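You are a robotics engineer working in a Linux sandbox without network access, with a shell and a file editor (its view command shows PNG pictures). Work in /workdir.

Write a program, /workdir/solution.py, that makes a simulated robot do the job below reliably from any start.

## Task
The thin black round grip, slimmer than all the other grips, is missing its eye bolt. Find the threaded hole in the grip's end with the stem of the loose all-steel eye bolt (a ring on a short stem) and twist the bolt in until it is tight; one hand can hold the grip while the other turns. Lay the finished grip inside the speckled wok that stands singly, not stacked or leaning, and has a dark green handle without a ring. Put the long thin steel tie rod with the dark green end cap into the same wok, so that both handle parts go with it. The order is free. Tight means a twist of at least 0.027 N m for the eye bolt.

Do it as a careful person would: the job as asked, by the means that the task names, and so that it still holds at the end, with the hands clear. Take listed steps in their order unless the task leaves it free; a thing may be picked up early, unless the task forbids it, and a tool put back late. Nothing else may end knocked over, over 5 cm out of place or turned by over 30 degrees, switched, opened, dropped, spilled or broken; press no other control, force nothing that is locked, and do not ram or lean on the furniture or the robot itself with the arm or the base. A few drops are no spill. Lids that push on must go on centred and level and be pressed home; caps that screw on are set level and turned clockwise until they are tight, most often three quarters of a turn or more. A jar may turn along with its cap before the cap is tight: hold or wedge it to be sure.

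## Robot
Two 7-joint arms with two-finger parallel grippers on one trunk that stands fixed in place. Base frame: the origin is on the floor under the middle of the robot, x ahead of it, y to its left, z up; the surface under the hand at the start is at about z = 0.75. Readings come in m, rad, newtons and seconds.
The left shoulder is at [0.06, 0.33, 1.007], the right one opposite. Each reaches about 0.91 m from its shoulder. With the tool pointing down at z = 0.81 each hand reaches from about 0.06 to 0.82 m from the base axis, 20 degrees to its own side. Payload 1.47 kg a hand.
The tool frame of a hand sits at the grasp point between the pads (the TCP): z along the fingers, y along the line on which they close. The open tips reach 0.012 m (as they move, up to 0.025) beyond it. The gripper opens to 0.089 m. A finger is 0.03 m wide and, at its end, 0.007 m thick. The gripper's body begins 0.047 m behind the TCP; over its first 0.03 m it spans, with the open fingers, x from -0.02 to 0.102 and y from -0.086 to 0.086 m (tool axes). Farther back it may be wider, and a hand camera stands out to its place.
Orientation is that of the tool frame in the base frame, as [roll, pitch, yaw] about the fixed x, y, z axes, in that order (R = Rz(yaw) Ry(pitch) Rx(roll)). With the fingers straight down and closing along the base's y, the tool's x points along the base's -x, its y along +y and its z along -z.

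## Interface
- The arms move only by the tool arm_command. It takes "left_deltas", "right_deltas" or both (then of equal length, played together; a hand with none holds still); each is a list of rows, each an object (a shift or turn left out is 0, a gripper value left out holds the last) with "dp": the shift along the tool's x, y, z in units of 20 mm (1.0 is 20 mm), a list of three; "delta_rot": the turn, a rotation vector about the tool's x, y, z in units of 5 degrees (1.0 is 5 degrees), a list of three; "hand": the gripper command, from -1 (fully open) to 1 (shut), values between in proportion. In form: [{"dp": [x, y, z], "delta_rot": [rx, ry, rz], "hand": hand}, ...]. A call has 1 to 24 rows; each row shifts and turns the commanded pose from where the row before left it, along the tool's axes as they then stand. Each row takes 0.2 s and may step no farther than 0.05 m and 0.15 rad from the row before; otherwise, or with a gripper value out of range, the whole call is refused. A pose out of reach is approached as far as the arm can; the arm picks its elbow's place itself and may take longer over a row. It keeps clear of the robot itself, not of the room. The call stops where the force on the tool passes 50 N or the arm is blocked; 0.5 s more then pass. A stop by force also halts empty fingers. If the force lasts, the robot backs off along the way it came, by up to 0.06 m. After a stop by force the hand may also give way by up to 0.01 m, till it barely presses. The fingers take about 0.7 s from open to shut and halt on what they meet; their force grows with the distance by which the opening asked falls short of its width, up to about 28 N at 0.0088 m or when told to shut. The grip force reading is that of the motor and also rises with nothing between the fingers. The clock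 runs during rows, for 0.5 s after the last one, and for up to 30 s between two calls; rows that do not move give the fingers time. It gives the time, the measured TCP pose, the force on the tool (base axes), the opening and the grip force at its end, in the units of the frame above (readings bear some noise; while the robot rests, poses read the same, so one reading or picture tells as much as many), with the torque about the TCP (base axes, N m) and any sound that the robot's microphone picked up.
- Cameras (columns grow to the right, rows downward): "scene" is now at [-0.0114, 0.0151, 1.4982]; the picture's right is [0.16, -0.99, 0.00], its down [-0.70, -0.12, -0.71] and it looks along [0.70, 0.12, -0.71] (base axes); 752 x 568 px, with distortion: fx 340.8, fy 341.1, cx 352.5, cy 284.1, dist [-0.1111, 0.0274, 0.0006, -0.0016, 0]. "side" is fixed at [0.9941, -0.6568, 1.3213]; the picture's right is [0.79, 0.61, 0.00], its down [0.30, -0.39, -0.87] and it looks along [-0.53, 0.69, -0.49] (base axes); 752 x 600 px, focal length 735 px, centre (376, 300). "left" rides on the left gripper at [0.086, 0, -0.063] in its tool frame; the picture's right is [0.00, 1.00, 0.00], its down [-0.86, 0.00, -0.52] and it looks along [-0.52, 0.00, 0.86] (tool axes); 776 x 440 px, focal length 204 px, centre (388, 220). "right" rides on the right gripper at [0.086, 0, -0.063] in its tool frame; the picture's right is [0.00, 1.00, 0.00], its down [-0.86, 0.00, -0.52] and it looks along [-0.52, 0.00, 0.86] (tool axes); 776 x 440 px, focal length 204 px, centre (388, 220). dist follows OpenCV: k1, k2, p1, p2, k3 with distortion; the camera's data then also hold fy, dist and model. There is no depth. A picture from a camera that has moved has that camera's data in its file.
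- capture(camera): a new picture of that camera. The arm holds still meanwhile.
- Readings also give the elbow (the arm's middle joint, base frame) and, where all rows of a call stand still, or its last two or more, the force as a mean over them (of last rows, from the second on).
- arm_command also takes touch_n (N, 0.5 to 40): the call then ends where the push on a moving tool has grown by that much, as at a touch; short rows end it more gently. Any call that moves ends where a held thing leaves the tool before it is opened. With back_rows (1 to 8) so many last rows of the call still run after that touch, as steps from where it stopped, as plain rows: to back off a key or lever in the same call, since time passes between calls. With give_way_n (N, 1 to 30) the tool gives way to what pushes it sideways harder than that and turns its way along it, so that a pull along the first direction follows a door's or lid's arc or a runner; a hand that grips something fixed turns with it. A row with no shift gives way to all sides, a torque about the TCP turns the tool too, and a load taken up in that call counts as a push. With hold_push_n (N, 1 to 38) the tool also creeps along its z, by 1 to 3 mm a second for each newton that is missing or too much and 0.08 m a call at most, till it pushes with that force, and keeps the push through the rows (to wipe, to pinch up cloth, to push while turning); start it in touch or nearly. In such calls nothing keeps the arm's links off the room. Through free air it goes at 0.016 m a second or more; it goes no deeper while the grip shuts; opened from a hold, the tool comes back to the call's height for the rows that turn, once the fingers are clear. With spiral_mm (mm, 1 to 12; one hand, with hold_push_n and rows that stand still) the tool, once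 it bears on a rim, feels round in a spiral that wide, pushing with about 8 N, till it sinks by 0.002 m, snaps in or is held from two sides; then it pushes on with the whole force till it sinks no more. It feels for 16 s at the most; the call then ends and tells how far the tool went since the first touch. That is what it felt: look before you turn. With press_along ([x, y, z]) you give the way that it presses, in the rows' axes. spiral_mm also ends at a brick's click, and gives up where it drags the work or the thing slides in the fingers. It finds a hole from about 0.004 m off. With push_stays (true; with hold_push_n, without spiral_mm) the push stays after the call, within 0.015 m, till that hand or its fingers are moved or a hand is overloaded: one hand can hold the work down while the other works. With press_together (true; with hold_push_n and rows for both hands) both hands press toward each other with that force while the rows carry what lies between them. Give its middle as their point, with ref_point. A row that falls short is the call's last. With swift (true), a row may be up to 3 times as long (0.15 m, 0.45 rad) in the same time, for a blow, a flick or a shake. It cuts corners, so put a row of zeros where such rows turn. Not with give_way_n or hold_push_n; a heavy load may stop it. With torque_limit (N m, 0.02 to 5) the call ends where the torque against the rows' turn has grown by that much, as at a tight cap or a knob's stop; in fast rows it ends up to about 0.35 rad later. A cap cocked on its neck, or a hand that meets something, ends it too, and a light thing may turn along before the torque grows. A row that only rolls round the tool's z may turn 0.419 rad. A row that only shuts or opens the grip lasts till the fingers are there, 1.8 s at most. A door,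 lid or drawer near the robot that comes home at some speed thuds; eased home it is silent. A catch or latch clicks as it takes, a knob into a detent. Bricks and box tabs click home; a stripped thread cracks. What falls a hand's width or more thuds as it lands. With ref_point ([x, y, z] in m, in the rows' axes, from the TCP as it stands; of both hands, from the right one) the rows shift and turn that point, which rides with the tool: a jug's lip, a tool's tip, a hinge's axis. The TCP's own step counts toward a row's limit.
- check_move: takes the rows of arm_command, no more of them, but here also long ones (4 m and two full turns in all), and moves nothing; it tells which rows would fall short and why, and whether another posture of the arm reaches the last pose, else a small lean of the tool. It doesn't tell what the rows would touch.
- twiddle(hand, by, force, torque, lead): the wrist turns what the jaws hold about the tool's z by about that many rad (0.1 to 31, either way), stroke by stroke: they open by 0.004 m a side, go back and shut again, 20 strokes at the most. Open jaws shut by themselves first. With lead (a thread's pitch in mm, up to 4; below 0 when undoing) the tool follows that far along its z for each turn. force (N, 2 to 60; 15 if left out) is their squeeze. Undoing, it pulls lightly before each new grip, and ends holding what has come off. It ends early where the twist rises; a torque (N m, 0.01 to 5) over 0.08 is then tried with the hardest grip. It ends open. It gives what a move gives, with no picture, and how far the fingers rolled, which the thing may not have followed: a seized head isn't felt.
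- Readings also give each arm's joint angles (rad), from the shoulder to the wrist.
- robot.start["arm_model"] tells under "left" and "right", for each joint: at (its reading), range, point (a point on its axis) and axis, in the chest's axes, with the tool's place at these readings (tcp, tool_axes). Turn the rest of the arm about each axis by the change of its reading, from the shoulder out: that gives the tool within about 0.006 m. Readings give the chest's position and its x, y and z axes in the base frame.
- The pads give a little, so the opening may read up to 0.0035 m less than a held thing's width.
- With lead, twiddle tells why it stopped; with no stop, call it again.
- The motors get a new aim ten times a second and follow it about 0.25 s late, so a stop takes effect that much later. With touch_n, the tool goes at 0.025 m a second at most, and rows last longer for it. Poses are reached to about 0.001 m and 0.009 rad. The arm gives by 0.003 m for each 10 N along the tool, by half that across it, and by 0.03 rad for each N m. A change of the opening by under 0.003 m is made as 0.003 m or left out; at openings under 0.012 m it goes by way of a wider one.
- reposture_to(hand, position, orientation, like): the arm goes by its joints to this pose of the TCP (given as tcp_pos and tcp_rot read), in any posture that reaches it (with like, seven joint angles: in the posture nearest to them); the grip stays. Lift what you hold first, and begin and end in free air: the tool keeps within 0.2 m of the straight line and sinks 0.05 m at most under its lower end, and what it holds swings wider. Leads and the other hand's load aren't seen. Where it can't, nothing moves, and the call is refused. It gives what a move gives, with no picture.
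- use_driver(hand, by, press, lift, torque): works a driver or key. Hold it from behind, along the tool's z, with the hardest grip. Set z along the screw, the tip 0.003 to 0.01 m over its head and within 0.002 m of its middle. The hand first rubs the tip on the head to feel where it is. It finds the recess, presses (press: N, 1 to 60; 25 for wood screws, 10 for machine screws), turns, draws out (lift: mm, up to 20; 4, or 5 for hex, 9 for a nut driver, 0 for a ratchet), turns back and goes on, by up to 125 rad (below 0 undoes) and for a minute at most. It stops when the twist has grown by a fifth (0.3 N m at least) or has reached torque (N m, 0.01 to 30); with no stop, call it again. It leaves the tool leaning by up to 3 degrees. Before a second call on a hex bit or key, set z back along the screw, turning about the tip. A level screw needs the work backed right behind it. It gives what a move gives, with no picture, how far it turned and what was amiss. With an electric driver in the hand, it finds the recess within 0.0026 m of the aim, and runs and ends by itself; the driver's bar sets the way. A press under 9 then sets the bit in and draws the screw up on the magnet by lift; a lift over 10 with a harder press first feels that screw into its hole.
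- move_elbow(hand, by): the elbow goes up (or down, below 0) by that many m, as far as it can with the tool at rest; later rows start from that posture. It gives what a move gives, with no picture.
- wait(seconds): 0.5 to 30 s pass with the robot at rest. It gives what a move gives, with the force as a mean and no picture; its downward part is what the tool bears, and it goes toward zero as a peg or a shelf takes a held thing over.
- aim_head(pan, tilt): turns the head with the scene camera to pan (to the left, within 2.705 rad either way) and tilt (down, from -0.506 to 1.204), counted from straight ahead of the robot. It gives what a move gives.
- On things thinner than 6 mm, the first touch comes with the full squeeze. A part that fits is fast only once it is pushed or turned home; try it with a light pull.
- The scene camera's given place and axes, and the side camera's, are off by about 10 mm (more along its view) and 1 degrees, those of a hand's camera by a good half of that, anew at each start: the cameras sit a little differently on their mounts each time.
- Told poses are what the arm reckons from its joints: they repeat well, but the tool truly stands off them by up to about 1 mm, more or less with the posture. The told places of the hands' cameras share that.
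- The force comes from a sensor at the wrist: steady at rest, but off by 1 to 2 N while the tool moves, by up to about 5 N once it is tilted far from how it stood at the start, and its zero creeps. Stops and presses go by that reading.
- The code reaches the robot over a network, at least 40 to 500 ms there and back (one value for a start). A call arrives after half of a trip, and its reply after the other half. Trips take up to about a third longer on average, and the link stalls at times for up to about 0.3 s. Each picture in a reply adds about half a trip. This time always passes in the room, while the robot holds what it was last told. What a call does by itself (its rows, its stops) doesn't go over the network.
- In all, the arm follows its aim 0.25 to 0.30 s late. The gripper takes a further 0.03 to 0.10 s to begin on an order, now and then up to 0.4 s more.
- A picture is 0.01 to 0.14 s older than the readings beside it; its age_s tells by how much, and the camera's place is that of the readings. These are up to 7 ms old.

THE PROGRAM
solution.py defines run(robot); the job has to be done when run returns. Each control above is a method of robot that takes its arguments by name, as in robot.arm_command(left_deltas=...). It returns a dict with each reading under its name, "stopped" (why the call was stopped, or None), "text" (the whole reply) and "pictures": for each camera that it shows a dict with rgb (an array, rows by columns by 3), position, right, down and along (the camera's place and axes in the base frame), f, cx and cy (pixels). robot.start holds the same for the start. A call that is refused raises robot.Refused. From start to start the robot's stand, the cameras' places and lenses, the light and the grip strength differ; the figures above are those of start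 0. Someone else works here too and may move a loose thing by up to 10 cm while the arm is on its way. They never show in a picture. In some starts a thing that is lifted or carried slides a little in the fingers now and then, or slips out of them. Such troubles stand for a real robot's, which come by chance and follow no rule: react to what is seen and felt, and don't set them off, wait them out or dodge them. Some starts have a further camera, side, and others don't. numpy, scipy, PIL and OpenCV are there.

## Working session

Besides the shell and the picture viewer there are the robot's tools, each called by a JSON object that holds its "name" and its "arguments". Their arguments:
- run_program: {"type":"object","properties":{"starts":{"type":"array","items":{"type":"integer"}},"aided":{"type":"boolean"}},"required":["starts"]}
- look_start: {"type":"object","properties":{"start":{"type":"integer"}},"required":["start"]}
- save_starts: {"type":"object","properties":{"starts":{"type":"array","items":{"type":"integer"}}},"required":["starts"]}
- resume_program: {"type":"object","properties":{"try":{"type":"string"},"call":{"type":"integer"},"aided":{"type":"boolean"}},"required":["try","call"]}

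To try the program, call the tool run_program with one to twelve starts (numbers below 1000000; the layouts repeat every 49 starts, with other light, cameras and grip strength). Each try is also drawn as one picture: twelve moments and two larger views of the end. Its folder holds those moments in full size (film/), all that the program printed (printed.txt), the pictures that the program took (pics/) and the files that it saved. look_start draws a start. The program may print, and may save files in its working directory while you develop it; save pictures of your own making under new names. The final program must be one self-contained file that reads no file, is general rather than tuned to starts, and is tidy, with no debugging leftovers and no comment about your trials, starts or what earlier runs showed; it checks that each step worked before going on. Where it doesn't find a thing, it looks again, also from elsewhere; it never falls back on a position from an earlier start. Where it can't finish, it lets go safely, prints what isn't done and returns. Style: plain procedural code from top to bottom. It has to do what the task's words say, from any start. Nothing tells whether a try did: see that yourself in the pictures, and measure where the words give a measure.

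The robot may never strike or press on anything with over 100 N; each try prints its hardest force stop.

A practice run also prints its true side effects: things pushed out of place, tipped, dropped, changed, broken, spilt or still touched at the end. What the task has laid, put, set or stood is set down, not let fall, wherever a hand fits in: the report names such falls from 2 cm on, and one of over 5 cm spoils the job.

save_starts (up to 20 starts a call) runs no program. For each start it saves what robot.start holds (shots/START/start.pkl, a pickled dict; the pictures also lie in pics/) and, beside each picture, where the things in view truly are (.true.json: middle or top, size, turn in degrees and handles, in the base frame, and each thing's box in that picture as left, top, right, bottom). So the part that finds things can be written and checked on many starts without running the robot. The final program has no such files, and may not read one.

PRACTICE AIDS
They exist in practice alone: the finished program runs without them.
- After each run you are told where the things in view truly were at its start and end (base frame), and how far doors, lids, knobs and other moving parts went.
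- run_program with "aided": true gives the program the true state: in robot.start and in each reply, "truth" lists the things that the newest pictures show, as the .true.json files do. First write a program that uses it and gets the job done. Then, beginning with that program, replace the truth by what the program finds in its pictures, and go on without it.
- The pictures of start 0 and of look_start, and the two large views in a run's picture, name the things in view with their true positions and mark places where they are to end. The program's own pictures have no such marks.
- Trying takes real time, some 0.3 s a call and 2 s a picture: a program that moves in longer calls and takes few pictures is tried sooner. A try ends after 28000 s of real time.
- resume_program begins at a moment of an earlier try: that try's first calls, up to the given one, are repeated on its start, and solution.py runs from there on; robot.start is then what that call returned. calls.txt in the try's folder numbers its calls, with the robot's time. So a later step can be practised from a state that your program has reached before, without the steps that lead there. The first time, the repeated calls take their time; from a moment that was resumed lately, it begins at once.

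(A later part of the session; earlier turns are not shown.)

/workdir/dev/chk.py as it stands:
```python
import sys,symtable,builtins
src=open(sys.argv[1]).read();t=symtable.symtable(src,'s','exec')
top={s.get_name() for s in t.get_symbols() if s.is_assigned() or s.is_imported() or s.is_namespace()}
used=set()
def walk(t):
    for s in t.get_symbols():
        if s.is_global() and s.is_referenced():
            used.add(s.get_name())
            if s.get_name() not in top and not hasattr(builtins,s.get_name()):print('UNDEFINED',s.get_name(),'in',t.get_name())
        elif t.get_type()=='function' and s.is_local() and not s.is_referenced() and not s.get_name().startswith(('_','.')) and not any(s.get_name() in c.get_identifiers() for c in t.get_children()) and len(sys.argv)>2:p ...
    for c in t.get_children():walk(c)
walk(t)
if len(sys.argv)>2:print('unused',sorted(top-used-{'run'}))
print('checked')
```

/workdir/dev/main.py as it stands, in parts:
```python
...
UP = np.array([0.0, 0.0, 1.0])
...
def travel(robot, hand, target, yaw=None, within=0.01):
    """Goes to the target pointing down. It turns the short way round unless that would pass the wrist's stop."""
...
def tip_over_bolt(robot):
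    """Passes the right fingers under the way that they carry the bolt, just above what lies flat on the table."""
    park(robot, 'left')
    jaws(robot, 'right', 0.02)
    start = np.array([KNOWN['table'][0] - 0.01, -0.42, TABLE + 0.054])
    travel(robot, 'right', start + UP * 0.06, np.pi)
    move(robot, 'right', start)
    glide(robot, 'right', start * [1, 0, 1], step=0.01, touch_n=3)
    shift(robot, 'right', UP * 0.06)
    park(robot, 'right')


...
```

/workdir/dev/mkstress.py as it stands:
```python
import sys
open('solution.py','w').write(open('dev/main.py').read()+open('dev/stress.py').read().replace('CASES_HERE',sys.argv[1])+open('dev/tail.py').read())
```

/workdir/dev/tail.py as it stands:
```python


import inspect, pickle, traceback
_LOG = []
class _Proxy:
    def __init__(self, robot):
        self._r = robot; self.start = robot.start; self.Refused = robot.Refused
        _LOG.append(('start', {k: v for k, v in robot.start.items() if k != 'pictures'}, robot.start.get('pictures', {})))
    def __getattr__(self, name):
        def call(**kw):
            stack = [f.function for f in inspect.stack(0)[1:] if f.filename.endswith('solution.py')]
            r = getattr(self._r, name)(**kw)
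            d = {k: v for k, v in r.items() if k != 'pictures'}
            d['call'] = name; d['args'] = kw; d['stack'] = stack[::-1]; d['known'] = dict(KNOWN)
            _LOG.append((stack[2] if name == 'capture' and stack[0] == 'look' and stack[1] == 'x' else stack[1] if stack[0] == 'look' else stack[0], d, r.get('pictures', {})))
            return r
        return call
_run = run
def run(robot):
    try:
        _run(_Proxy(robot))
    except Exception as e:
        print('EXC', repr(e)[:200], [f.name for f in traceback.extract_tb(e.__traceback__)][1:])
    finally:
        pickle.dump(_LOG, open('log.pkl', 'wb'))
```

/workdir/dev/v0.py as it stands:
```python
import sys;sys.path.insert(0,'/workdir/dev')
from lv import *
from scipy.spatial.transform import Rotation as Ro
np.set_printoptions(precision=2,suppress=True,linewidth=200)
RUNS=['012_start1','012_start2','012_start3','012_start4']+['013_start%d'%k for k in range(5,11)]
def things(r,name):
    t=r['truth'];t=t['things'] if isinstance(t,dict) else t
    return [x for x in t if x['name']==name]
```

```bash
cd /workdir && for s in 1 5 2; do echo == $s; python3 dev/tr.py 029_start$s | grep -n "tip_over" | cut -c1-230 | head -40; done
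```

```text
== 1
177:177 405.4 run>persist>fetch>pick_bolt>tip_over_>park>travel>move l 322.1 479.8 1019.4 F[ 0.1  0.  -0.9] Tz0.00 w40.0 q-2.27  
178:178 407.6 run>persist>fetch>pick_bolt>tip_over_>jaws r 320.7 -480.4 1019.4 F[-0.2  0.2 -0.6] Tz-0.01 w20.0 q-2.09  
179:179 411.1 run>persist>fetch>pick_bolt>tip_over_>travel>move r 327.0 -459.5 967.6 F[-0.5  0.2 -0.5] Tz0.00 w20.0 q-0.36  
180:180 414.7 run>persist>fetch>pick_bolt>tip_over_>travel>move r 333.0 -440.6 915.2 F[-0.5  0.1 -0.7] Tz0.00 w20.0 q1.44  
181:181 418.2 run>persist>fetch>pick_bolt>tip_over_>travel>move r 340.2 -420.4 864.6 F[-0.4  0.2 -0.5] Tz0.00 w20.0 q3.06  
182:182 419.7 run>persist>fetch>pick_bolt>tip_over_>move r 339.8 -419.4 803.7 F[-0.2  0.2 -0.7] Tz0.00 w20.0 q3.05  
183:183 422.8 run>persist>fetch>pick_bolt>tip_over_ r 341.0 -370.7 803.6 F[-0.2  0.  -0.7] Tz0.00 w20.0 q3.08  ['right hand out of reach, approached as far as the arm can: row 6 (row ']
184:184 425.1 run>persist>fetch>pick_bolt>tip_over_ r 341.4 -342.9 803.1 F[-0.4  0.1 -0.9] Tz-0.01 w20.0 q3.06  ['right hand out of reach, approached as far as the arm can: row 4 (row ']
185:185 426.9 run>persist>fetch>pick_bolt>tip_over_>shift>move r 342.8 -344.6 862.6 F[-0.3  0.4 -0.7] Tz-0.01 w20.0 q3.08  
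186:186 430.4 run>persist>fetch>pick_bolt>tip_over_>park>travel>move r 333.9 -387.7 916.4 F[-0.4  0.5 -0.7] Tz-0.01 w20.0 q1.66  
187:187 434.0 run>persist>fetch>pick_bolt>tip_over_>park>travel>move r 326.9 -434.4 967.4 F[-0.3 -0.2 -0.7] Tz-0.03 w20.0 q0.02  
188:188 437.6 run>persist>fetch>pick_bolt>tip_over_>park>travel>move r 320.1 -480.2 1020.4 F[-0.4  0.2 -0.9] Tz-0.01 w20.0 q-1.64  
359:359 835.8 run>persist>fetch>pick_bolt>tip_over_>park>travel>move l 319.7 480.8 1017.5 F[-0.2  0.1 -0.3] Tz-0.02 w39.6 q-2.40  
360:360 837.3 run>persist>fetch>pick_bolt>tip_over_>jaws r 352.2 -290.5 880.4 F[-0.3  0.5 -0.1] Tz-0.01 w20.0 q-2.09  
361:361 841.3 run>persist>fetch>pick_bolt>tip_over_>travel>move r 348.5 -333.3 874.0 F[-0.3  0.6  0. ] Tz0.00 w20.0 q-0.28  
362:362 845.2 run>persist>fetch>pick_bolt>tip_over_>travel>move r 343.9 -377.2 869.8 F[-0.5  0.5  0.2] Tz0.00 w20.0 q1.46  
363:363 849.2 run>persist>fetch>pick_bolt>tip_over_>travel>move r 339.7 -419.6 864.0 F[-0.1  0.6  0.6] Tz0.01 w20.0 q3.06  
364:364 850.5 run>persist>fetch>pick_bolt>tip_over_>move r 340.0 -420.3 803.3 F[-0.3  0.7 -0.4] Tz0.00 w20.0 q3.04  
365:365 853.6 run>persist>fetch>pick_bolt>tip_over_ r 340.9 -373.0 803.1 F[-0.4  0.4 -0.1] Tz0.01 w20.0 q3.08  ['right hand out of reach, approached as far as the arm can: row 6 (row ']
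366:366 855.9 run>persist>fetch>pick_bolt>tip_over_ r 341.7 -345.9 802.3 F[-0.4  0.3  0.2] Tz0.00 w20.0 q3.08  ['right hand out of reach, approached as far as the arm can: row 4 (row ']
367:367 858.0 run>persist>fetch>pick_bolt>tip_over_>shift>move r 342.5 -348.1 861.6 F[-0.5  0.5  0. ] Tz-0.01 w20.0 q3.07  
368:368 861.6 run>persist>fetch>pick_bolt>tip_over_>park>travel>move r 333.2 -388.9 915.9 F[-0.3  0.4  0.2] Tz-0.01 w20.0 q1.67  
369:369 865.1 run>persist>fetch>pick_bolt>tip_over_>park>travel>move r 327.9 -436.3 966.8 F[-0.4  0.5  0. ] Tz0.00 w20.0 q0.01  
370:370 868.7 run>persist>fetch>pick_bolt>tip_over_>park>travel>move r 319.9 -479.8 1020.1 F[-0.4  0.7 -0.1] Tz0.00 w20.0 q-1.64  
418:418 1028.0 run>persist>fetch>pick_bolt>tip_over_>park>travel>move l 321.5 480.4 1018.3 F[ 0.1  0.4 -0.8] Tz-0.02 w39.6 q-2.30  
419:419 1029.5 run>persist>fetch>pick_bolt>tip_over_>jaws r 354.2 -289.5 880.3 F[-0.4  0.4  0.3] Tz0.01 w20.0 q-1.99  
420:420 1033.5 run>persist>fetch>pick_bolt>tip_over_>travel>move r 349.0 -333.5 874.7 F[-0.5  0.5  0.1] Tz0.02 w20.0 q-0.12  
421:421 1037.4 run>persist>fetch>pick_bolt>tip_over_>travel>move r 345.3 -376.3 868.1 F[-0.3  0.3  0.2] Tz0.02 w20.0 q1.69  
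422:422 1041.5 run>persist>fetch>pick_bolt>tip_over_>travel>move r 339.6 -420.1 865.1 F[-0.5  0.6  0.2] Tz0.01 w20.0 q3.06  
423:423 1042.9 run>persist>fetch>pick_bolt>tip_over_>move r 340.4 -420.5 804.0 F[-0.5  0.4  0.2] Tz0.02 w20.0 q3.04  
424:424 1046.0 run>persist>fetch>pick_bolt>tip_over_ r 341.3 -373.3 802.4 F[-0.2  0.3 -0.1] Tz0.03 w20.0 q3.06  ['right hand out of reach, approached as far as the arm can: row 6 (row ']
425:425 1048.3 run>persist>fetch>pick_bolt>tip_over_ r 342.3 -346.0 802.5 F[-0.5  0.2  0.2] Tz0.01 w20.0 q3.06  ['right hand out of reach, approached as far as the arm can: row 4 (row ']
426:426 1050.4 run>persist>fetch>pick_bolt>tip_over_>shift>move r 343.1 -346.9 862.3 F[-0.4  0.3  0.3] Tz0.01 w20.0 q3.07  
427:427 1054.0 run>persist>fetch>pick_bolt>tip_over_>park>travel>move r 334.4 -388.9 915.6 F[-0.5  0.3  0. ] Tz0.02 w20.0 q1.67  
428:428 1057.5 run>persist>fetch>pick_bolt>tip_over_>park>travel>move r 327.3 -436.3 968.2 F[-0.3  0.3  0. ] Tz0.01 w20.0 q0.01  
429:429 1061.0 run>persist>fetch>pick_bolt>tip_over_>park>travel>move r 319.5 -479.3 1020.0 F[-0.5  0.2  0.3] Tz0.01 w20.0 q-1.63  
477:477 1220.3 run>persist>fetch>pick_bolt>tip_over_>park>travel>move l 321.7 480.6 1020.5 F[ 0.3  0.  -1.2] Tz-0.02 w39.6 q-2.25  
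478:478 1221.8 run>persist>fetch>pick_bolt>tip_over_>jaws r 354.3 -291.0 879.2 F[-0.9  0.   0.5] Tz0.01 w20.0 q-2.00  
479:479 1225.8 run>persist>fetch>pick_bolt>tip_over_>travel>move r 349.8 -335.0 874.4 F[-0.7  0.4  0.4] Tz0.00 w20.0 q-0.13  
480:480 1229.7 run>persist>fetch>pick_bolt>tip_over_>travel>move r 344.4 -376.5 869.1 F[-0.9  0.6  0.6] Tz0.02 w20.0 q1.70  
== 5
171:171 395.4 run>persist>fetch>pick_bolt>tip_over_>park>travel>move l 323.0 480.2 1022.8 F[0.3 0.  0. ] Tz0.00 w40.0 q-2.34  
172:172 397.0 run>persist>fetch>pick_bolt>tip_over_>jaws r 404.0 -306.1 879.4 F[ 0.1  0.1 -0.5] Tz0.00 w20.0 q-2.49  
173:173 400.9 run>persist>fetch>pick_bolt>tip_over_>travel>move r 399.9 -343.4 874.9 F[ 0.3 -0.2 -0.4] Tz0.00 w20.0 q-0.73  
174:174 404.8 run>persist>fetch>pick_bolt>tip_over_>travel>move r 396.6 -382.3 868.9 F[-0.1  0.3 -0.5] Tz0.00 w20.0 q1.15  
175:175 408.9 run>persist>fetch>pick_bolt>tip_over_>travel>move r 391.8 -419.8 864.0 F[ 0.2  0.1 -0.4] Tz-0.01 w20.0 q3.06  
176:176 410.2 run>persist>fetch>pick_bolt>tip_over_>move r 391.2 -419.9 804.3 F[-0.3  0.2 -0.5] Tz-0.01 w20.0 q2.98  
177:177 414.2 run>persist>fetch>pick_bolt>tip_over_ r 392.3 -352.2 803.4 F[ 0.2  0.  -0.4] Tz0.00 w20.0 q3.06  ['right hand out of reach, approached as far as the arm can: row 8 (row ']
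178:178 416.5 run>persist>fetch>pick_bolt>tip_over_ r 393.4 -323.1 802.4 F[ 0.   0.  -0.8] Tz0.01 w20.0 q3.07  ['right hand out of reach, approached as far as the arm can: row 4 (row ']
179:179 418.5 run>persist>fetch>pick_bolt>tip_over_>shift>move r 393.3 -326.0 862.4 F[ 0.5  0.3 -0.4] Tz0.00 w20.0 q3.06  
180:180 422.1 run>persist>fetch>pick_bolt>tip_over_>park>travel>move r 367.3 -374.4 916.4 F[ 0.3  0.2 -0.9] Tz-0.01 w20.0 q1.67  
181:181 425.6 run>persist>fetch>pick_bolt>tip_over_>park>travel>move r 344.4 -427.9 967.5 F[ 0.6  0.2 -0.6] Tz0.00 w20.0 q0.01  
182:182 429.1 run>persist>fetch>pick_bolt>tip_over_>park>travel>move r 320.1 -480.5 1019.6 F[ 0.4  0.6 -0.4] Tz-0.02 w20.0 q-1.67  
230:230 584.3 run>persist>fetch>pick_bolt>tip_over_>park>travel>move l 319.8 479.2 1020.8 F[0.2 0.1 0.1] Tz0.00 w40.0 q-2.32  
231:231 585.8 run>persist>fetch>pick_bolt>tip_over_>jaws r 405.7 -306.5 880.2 F[ 0.4  0.  -0.2] Tz-0.02 w20.0 q-2.10  
232:232 589.7 run>persist>fetch>pick_bolt>tip_over_>travel>move r 400.9 -344.2 874.7 F[ 0.  -0.1  0.1] Tz-0.01 w20.0 q-0.17  
233:233 593.7 run>persist>fetch>pick_bolt>tip_over_>travel>move r 397.1 -382.0 868.7 F[ 0.5 -0.3 -0.1] Tz-0.01 w20.0 q1.69  
234:234 597.6 run>persist>fetch>pick_bolt>tip_over_>travel>move r 391.4 -420.0 863.8 F[-0.2  0.6 -0.6] Tz0.01 w20.0 q3.06  
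235:235 598.9 run>persist>fetch>pick_bolt>tip_over_>move r 392.4 -419.7 804.3 F[ 0.2  0.  -0.1] Tz0.00 w20.0 q2.99  
236:236 602.8 run>persist>fetch>pick_bolt>tip_over_ r 392.8 -352.1 803.5 F[ 0.3 -0.1  0. ] Tz-0.01 w20.0 q3.08  ['right hand out of reach, approached as far as the arm can: row 8 (row ']
237:237 605.1 run>persist>fetch>pick_bolt>tip_over_ r 393.3 -323.5 802.8 F[ 0.3 -0.2 -0.1] Tz0.00 w20.0 q3.08  ['right hand out of reach, approached as far as the arm can: row 4 (row ']
238:238 607.2 run>persist>fetch>pick_bolt>tip_over_>shift>move r 393.7 -325.9 862.5 F[ 0.4  0.1 -0.1] Tz-0.01 w20.0 q3.08  
239:239 610.7 run>persist>fetch>pick_bolt>tip_over_>park>travel>move r 368.5 -374.5 916.5 F[ 0.1  0.1 -0.3] Tz-0.01 w20.0 q1.66  
240:240 614.2 run>persist>fetch>pick_bolt>tip_over_>park>travel>move r 343.2 -428.9 967.6 F[ 0.3 -0.2  0.1] Tz-0.02 w20.0 q0.01  
241:241 617.7 run>persist>fetch>pick_bolt>tip_over_>park>travel>move r 320.3 -479.8 1019.4 F[ 0.4  0.  -0.1] Tz-0.02 w20.0 q-1.66  
289:289 771.9 run>persist>fetch>pick_bolt>tip_over_>park>travel>move l 319.4 479.1 1019.6 F[-0.3  0.3  0.7] Tz-0.01 w40.0 q-2.22  
290:290 773.4 run>persist>fetch>pick_bolt>tip_over_>jaws r 403.4 -308.3 879.0 F[ 0.7  0.2 -0.2] Tz-0.02 w20.0 q-2.10  
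291:291 777.3 run>persist>fetch>pick_bolt>tip_over_>travel>move r 399.6 -345.8 874.8 F[ 0.2 -0.2 -0.1] Tz-0.01 w20.0 q-0.18  
292:292 781.2 run>persist>fetch>pick_bolt>tip_over_>travel>move r 395.6 -382.1 868.7 F[ 0.2 -0.1  0.2] Tz-0.02 w20.0 q1.69  
293:293 785.1 run>persist>fetch>pick_bolt>tip_over_>travel>move r 392.1 -419.9 863.8 F[ 0.6  0.4 -0.1] Tz-0.01 w20.0 q3.06  
294:294 786.5 run>persist>fetch>pick_bolt>tip_over_>move r 391.8 -420.3 804.2 F[0.7 0.  0.2] Tz-0.01 w20.0 q2.98  
295:295 790.3 run>persist>fetch>pick_bolt>tip_over_ r 392.6 -353.7 804.2 F[ 0.2 -0.4  0.3] Tz-0.01 w20.0 q3.06  ['right hand out of reach, approached as far as the arm can: row 8 (row ']
296:296 792.6 run>persist>fetch>pick_bolt>tip_over_ r 393.4 -323.5 802.4 F[ 0.8 -0.2 -0.3] Tz-0.02 w20.0 q3.07  ['right hand out of reach, approached as far as the arm can: row 4 (row ']
297:297 794.6 run>persist>fetch>pick_bolt>tip_over_>shift>move r 393.2 -325.5 862.1 F[0.7 0.2 0.1] Tz-0.01 w20.0 q3.07  
298:298 798.2 run>persist>fetch>pick_bolt>tip_over_>park>travel>move r 368.4 -373.9 916.6 F[0.5 0.  0. ] Tz0.00 w20.0 q1.63  
299:299 801.7 run>persist>fetch>pick_bolt>tip_over_>park>travel>move r 343.7 -428.5 968.0 F[ 0.4 -0.1 -0.4] Tz-0.02 w20.0 q-0.02  
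300:300 805.2 run>persist>fetch>pick_bolt>tip_over_>park>travel>move r 319.9 -480.3 1019.7 F[0.3 0.3 0.2] Tz-0.02 w20.0 q-1.70  
348:348 960.6 run>persist>fetch>pick_bolt>tip_over_>park>travel>move l 319.6 480.1 1020.4 F[-0.4  0.1  0.1] Tz-0.01 w40.0 q-2.15  
349:349 962.9 run>persist>fetch>pick_bolt>tip_over_>jaws r 405.9 -305.9 880.4 F[0.6 0.6 0.3] Tz0.00 w20.0 q-2.12  
350:350 966.8 run>persist>fetch>pick_bolt>tip_over_>travel>move r 401.5 -343.9 873.7 F[ 0.3 -0.1 -0.3] Tz-0.02 w20.0 q-0.20  
351:351 970.7 run>persist>fetch>pick_bolt>tip_over_>travel>move r 396.4 -381.8 869.6 F[0.8 0.1 0.2] Tz-0.01 w20.0 q1.66  
== 2
160:160 332.7 run>persist>fetch>pick_bolt>tip_over_>park>travel>move l 318.4 478.3 1021.5 F[ 0.  -0.5 -0.1] Tz0.00 w40.0 q-2.07  
161:161 334.6 run>persist>fetch>pick_bolt>tip_over_>jaws r 320.1 -480.9 1019.6 F[-0.2  0.2  0.2] Tz0.00 w19.9 q-2.79  
162:162 338.0 run>persist>fetch>pick_bolt>tip_over_>travel>move r 346.5 -460.2 968.1 F[-0.2  0.3  0.5] Tz0.00 w19.9 q-1.13  
163:163 341.3 run>persist>fetch>pick_bolt>tip_over_>travel>move r 371.9 -440.0 915.6 F[-0.4  0.3  0.1] Tz0.00 w19.9 q0.50  
164:164 344.6 run>persist>fetch>pick_bolt>tip_over_>travel>move r 397.8 -420.4 863.6 F[-0.6 -0.1  0.3] Tz0.00 w19.9 q2.10  
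165:165 345.7 run>persist>fetch>pick_bolt>tip_over_>move r 397.9 -419.3 804.4 F[0. 0. 0.] Tz0.00 w19.9 q2.05  
166:166 356.0 run>persist>fetch>pick_bolt>tip_over_ r 397.3 -179.5 803.5 F[-0.2  0.4 -0.1] Tz0.00 w19.9 q2.70  
167:167 364.1 run>persist>fetch>pick_bolt>tip_over_ r 397.1 0.4 802.9 F[ 0.1  0.3 -0.2] Tz-0.01 w19.9 q3.06  
168:168 365.8 run>persist>fetch>pick_bolt>tip_over_>shift>move r 396.7 0.2 863.3 F[-0.5 -0.1 -0.3] Tz0.00 w19.9 q3.05  
169:169 369.1 run>persist>fetch>pick_bolt>tip_over_>park>travel>move r 370.6 -159.3 915.1 F[-0.2  0.3  0.5] Tz-0.01 w19.9 q0.94  
170:170 372.4 run>persist>fetch>pick_bolt>tip_over_>park>travel>move r 345.7 -320.0 968.7 F[-0.7  0.3  0. ] Tz0.00 w19.9 q-0.99  
171:171 375.7 run>persist>fetch>pick_bolt>tip_over_>park>travel>move r 319.9 -479.4 1020.8 F[-0.3  0.2  0.3] Tz0.00 w19.9 q-2.82  
246:246 545.8 run>persist>fetch>pick_bolt>tip_over_>park>travel>move l 319.6 480.5 1020.3 F[ 0.  -0.1  0. ] Tz0.01 w40.0 q-2.24  
247:247 546.9 run>persist>fetch>pick_bolt>tip_over_>jaws r 320.6 -481.1 1019.2 F[ 0.1 -0.1  0.1] Tz-0.01 w19.9 q-2.83  
248:248 550.2 run>persist>fetch>pick_bolt>tip_over_>travel>move r 346.3 -460.8 967.8 F[ 0.  -0.1  0.6] Tz0.00 w19.9 q-1.17  
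249:249 553.5 run>persist>fetch>pick_bolt>tip_over_>travel>move r 372.0 -440.2 915.0 F[-0.3  0.1  0.3] Tz0.00 w19.9 q0.45  
250:250 556.9 run>persist>fetch>pick_bolt>tip_over_>travel>move r 398.6 -420.2 864.6 F[0.2 0.5 0. ] Tz0.00 w19.9 q2.08  
251:251 558.0 run>persist>fetch>pick_bolt>tip_over_>move r 397.4 -420.2 803.9 F[ 0.   0.  -0.3] Tz-0.01 w19.9 q2.02  
252:252 568.1 run>persist>fetch>pick_bolt>tip_over_ r 397.0 -184.5 803.6 F[ 0.  -0.4  0.1] Tz0.00 w19.9 q2.67 bolt/r 3.4 2.6 51.6 y-170.0 t90  
253:253 576.3 run>persist>fetch>pick_bolt>tip_over_ r 396.1 2.6 803.0 F[0.  0.2 0.6] Tz-0.01 w19.9 q3.06  
254:254 577.8 run>persist>fetch>pick_bolt>tip_over_>shift>move r 397.6 1.5 863.8 F[ 0.1  0.2 -0.1] Tz0.00 w19.9 q3.06  
255:255 581.2 run>persist>fetch>pick_bolt>tip_over_>park>travel>move r 371.3 -158.8 916.5 F[ 0.2  0.2 -0.1] Tz-0.01 w19.9 q0.92  
256:256 584.5 run>persist>fetch>pick_bolt>tip_over_>park>travel>move r 345.7 -319.7 967.4 F[0.4 0.1 0.3] Tz-0.01 w19.9 q-1.03  
257:257 587.8 run>persist>fetch>pick_bolt>tip_over_>park>travel>move r 319.6 -479.7 1019.7 F[0.2 0.3 0.3] Tz0.00 w19.9 q-2.86  
475:475 1059.4 run>persist>fetch>pick_bolt>tip_over_>park>travel>move l 320.9 480.4 1020.3 F[-0.3  0.2  0. ] Tz0.03 w40.0 q-2.09 bolt/r -0.1 -0.4 23.3 y139.0 t0  
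476:476 1060.5 run>persist>fetch>pick_bolt>tip_over_>jaws r 398.1 -439.8 860.3 F[-0.4  0.  -0.1] Tz0.00 w19.9 q-2.48  
477:477 1064.1 run>persist>fetch>pick_bolt>tip_over_>travel>move r 397.7 -432.8 861.9 F[-0.2 -0.5 -0.2] Tz0.00 w19.9 q-0.63  
478:478 1067.6 run>persist>fetch>pick_bolt>tip_over_>travel>move r 398.1 -426.9 862.8 F[-0.5  0.  -0.1] Tz-0.01 w19.9 q1.24  
479:479 1071.1 run>persist>fetch>pick_bolt>tip_over_>travel>move r 398.5 -419.7 864.2 F[-0.2  0.3 -0.8] Tz-0.01 w19.9 q3.07  
480:480 1072.2 run>persist>fetch>pick_bolt>tip_over_>move r 398.7 -419.5 806.6 F[-0.5  1.4  4.1] Tz-0.01 w21.1 q2.99  
481:481 1075.9 run>persist>fetch>pick_bolt>tip_over_ r 398.1 -352.2 804.4 F[-0.5 -0.3 -0.2] Tz-0.02 w19.9 q3.08  ['right hand out of reach, approached as far as the arm can: row 8 (row ']
482:482 1078.0 run>persist>fetch>pick_bolt>tip_over_ r 397.8 -323.5 803.2 F[-0.2 -0.4 -0.3] Tz0.00 w19.9 q3.07  ['right hand out of reach, approached as far as the arm can: row 4 (row ']
483:483 1079.2 run>persist>fetch>pick_bolt>tip_over_>shift>move r 398.0 -321.9 825.3 F[-0.1 -0.2 -0.2] Tz-0.01 w19.9 q3.08  ['right hand out of reach, approached as far as the arm can: row 2 (row ']
484:484 1080.3 run>persist>fetch>pick_bolt>tip_over_>shift>move r 398.7 -320.4 844.3 F[-0.7  0.   0.3] Tz-0.02 w19.9 q3.06  ['right hand out of reach, approached as far as the arm can: row 2 (row ']
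485:485 1081.4 run>persist>fetch>pick_bolt>tip_over_>shift>move r 397.0 -323.4 862.4 F[-0.3  0.1 -0.1] Tz-0.02 w19.9 q3.06  
486:486 1084.7 run>persist>fetch>pick_bolt>tip_over_>park>travel>move r 372.3 -375.3 915.2 F[-0.6  0.  -0.6] Tz-0.01 w19.9 q1.60  
487:487 1088.0 run>persist>fetch>pick_bolt>tip_over_>park>travel>move r 344.9 -427.7 967.0 F[-0.1  0.5 -0.1] Tz-0.02 w19.9 q-0.04  
488:488 1091.3 run>persist>fetch>pick_bolt>tip_over_>park>travel>move r 320.2 -480.3 1020.2 F[ 0.  -0.3 -0.1] Tz0.00 w19.9 q-1.70  
```

```bash
cd /workdir && python3 - <<'E'
s=open('dev/main.py').read()
a="    travel(robot, 'right', start + UP * 0.06, np.pi)\n"
assert s.count(a)==1
s=s.replace(a,"    travel(robot, 'right', start + UP * 0.06)\n")
open('dev/main.py','w').write(s)
E
cp dev/main.py dev/main_v29.py && python3 dev/chk.py dev/main.py u; cat dev/main.py dev/drop.py dev/tail.py > solution.py
```

```text
unused []
checked
```

{"name": "run_program", "arguments": {"starts": [1,5], "aided": true}}

```text
start 1: the program ran to its end; ended at 1488 s after 614 calls; force stops 0; side effects: grip/cap was dropped, not set down; picture: runs/030_start1/film.png
truly, at the start (base frame, m): thin round grip middle [0.306, -0.155, 0.761], turned -90.0 degrees; wok top [0.687, 0.048, 0.753], turned -75.0 degrees; handle tie rod middle [0.392, 0.063, 0.764], turned -90.0 degrees; speckled wok middle [0.687, 0.048, 0.794], turned -75.0 degrees; nut middle [0.629, 0.195, 0.815], turned 16.0 degrees; tie rod end cap middle [0.365, 0.063, 0.764], slid to 0.0002 (shut 0.0, open 0.08); wok handle middle [0.623, 0.28, 0.811], turned -74.0 degrees; eye bolt middle [0.588, -0.288, 0.796], turned -90.0 degrees; eye bolt middle [0.369, -0.06, 0.752], turned -90.0 degrees; eye bolt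 middle [0.601, -0.239, 0.77], turned -90.0 degrees; eye bolt middle [0.607, -0.305, 0.77], turned -90.0 degrees; eye bolt middle [0.589, -0.338, 0.77], turned -90.0 degrees; thick round grip middle [0.673, -0.288, 0.796], turned -90.0 degrees; patterned rag middle [0.631, -0.122, 0.752], its own corners [[0.563, -0.136, 0.755], [0.57, -0.1, 0.753], [0.694, -0.109, 0.753], [0.688, -0.145, 0.755]], 41% lying open; wok handle middle [0.697, -0.23, 0.793], turned -175.0 degrees; eyeless round grip middle [0.67, -0.272, 0.77], turned -90.0 degrees
truly, at the end (base frame, m): thin round grip middle [0.366, 0.113, 0.761], turned 90.0 degrees; wok top [0.687, 0.048, 0.753], turned -75.0 degrees; handle tie rod middle [0.654, 0.04, 0.767], turned 2.0 degrees; speckled wok middle [0.687, 0.048, 0.794], turned -75.0 degrees; eye bolt middle [0.334, -0.254, 0.752], turned 19.0 degrees; eye bolt middle [0.588, -0.288, 0.796], turned -90.0 degrees; eye bolt middle [0.601, -0.239, 0.77], turned -90.0 degrees; patterned rag middle [0.631, -0.122, 0.752], its own corners [[0.563, -0.136, 0.755], [0.57, -0.1, 0.753], [0.694, -0.109, 0.753], [0.688, -0.145, 0.755]], 41% lying open; tie rod end cap middle [0.655, 0.013, 0.767], slid to 0.0001 (shut 0.0, open 0.08); eye bolt middle [0.589, -0.338, 0.77], turned -90.0 degrees; eye bolt middle [0.607, -0.305, 0.77], turned -90.0 degrees; bare wok middle [0.67, -0.524, 0.849], turned 108.0 degrees; bare wok middle [0.67, -0.524, 0.842], turned 90.0 degrees; bare wok middle [0.67, -0.524, 0.834], turned 126.0 degrees; bare wok middle [0.67, -0.524, 0.827], turned 108.0 degrees; wok handle middle [0.697, -0.23, 0.793], turned -175.0 degrees
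truly, parts that move: tie rod end cap slides from 0 (shut) to 80 (open) mm: 0.2 at the start, 0.1 to 0.2 on the way, 0.1 at the end
DROPS B z983 [ 142. -279.    2.] | A z1001 [   1. -232.    2.] | A z979 [ -10. -302.   22.] | B z989 [ 122. -231.    2.] | A z992 [ -22. -296.    2.] | A z986 [  -7. -252.   22.] | B z1003 [ 127. -278.    2.] | A z1002 [   2. -249.    2.] | A z996 [ -16. -302.    2.]

start 5: the program ran to its end; ended at 1217 s after 453 calls; force stops 0; side effects: grip/cap was dropped, not set down; picture: runs/030_start5/film.png
truly, at the start (base frame, m): thin round grip middle [0.356, -0.105, 0.761], turned -90.0 degrees; wok top [0.737, 0.098, 0.753], turned -75.0 degrees; handle tie rod middle [0.442, 0.113, 0.764], turned -90.0 degrees; speckled wok middle [0.737, 0.098, 0.794], turned -75.0 degrees; eye bolt middle [0.419, -0.01, 0.752], turned -90.0 degrees; tie rod end cap middle [0.415, 0.113, 0.764], slid to 0.0002 (shut 0.0, open 0.08); eye bolt middle [0.638, -0.238, 0.796], turned -90.0 degrees; eye bolt middle [0.651, -0.189, 0.77], turned -90.0 degrees
truly, at the end (base frame, m): thin round grip middle [0.418, 0.132, 0.761], turned -90.0 degrees; wok top [0.737, 0.098, 0.753], turned -75.0 degrees; handle tie rod middle [0.704, 0.093, 0.767], turned 0.0 degrees; speckled wok middle [0.737, 0.098, 0.794], turned -75.0 degrees; eye bolt middle [0.548, -0.085, 0.772], turned 180.0 degrees; eye bolt middle [0.638, -0.238, 0.796], turned -90.0 degrees; eye bolt middle [0.651, -0.189, 0.77], turned -90.0 degrees; patterned rag middle [0.681, -0.072, 0.752], its own corners [[0.613, -0.086, 0.755], [0.62, -0.05, 0.753], [0.744, -0.059, 0.753], [0.738, -0.095, 0.755]], 41% lying open; eye bolt middle [0.657, -0.255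, 0.77], turned -90.0 degrees; eye bolt middle [0.639, -0.288, 0.77], turned -90.0 degrees; bare wok middle [0.72, -0.474, 0.849], turned 108.0 degrees; bare wok middle [0.72, -0.474, 0.842], turned 90.0 degrees; bare wok middle [0.72, -0.474, 0.834], turned 126.0 degrees; bare wok middle [0.72, -0.474, 0.827], turned 108.0 degrees; bare wok middle [0.72, -0.474, 0.82], turned 90.0 degrees
truly, parts that move: tie rod end cap slides from 0 (shut) to 80 (open) mm: 0.2 at the start, 0.2 to 0.2 on the way, 0.2 at the end
Setback: the eye bolt is not to be seen on the table
Setback: the eye bolt is not to be seen on the table
Setback: the eye bolt is not to be seen on the table
Setback: the eye bolt is not to be seen on the table
LOST
DROPS B z1004 [ 161. -241.    2.] | A z1005 [   0. -357.    2.] | A z980 [   5. -246.    2.] | B z970 none
```

```bash
cd /workdir && cp dev/main.py solution.py && md5sum solution.py
```

```text
adce5cc75accda9bb238d7f967043468  solution.py
```

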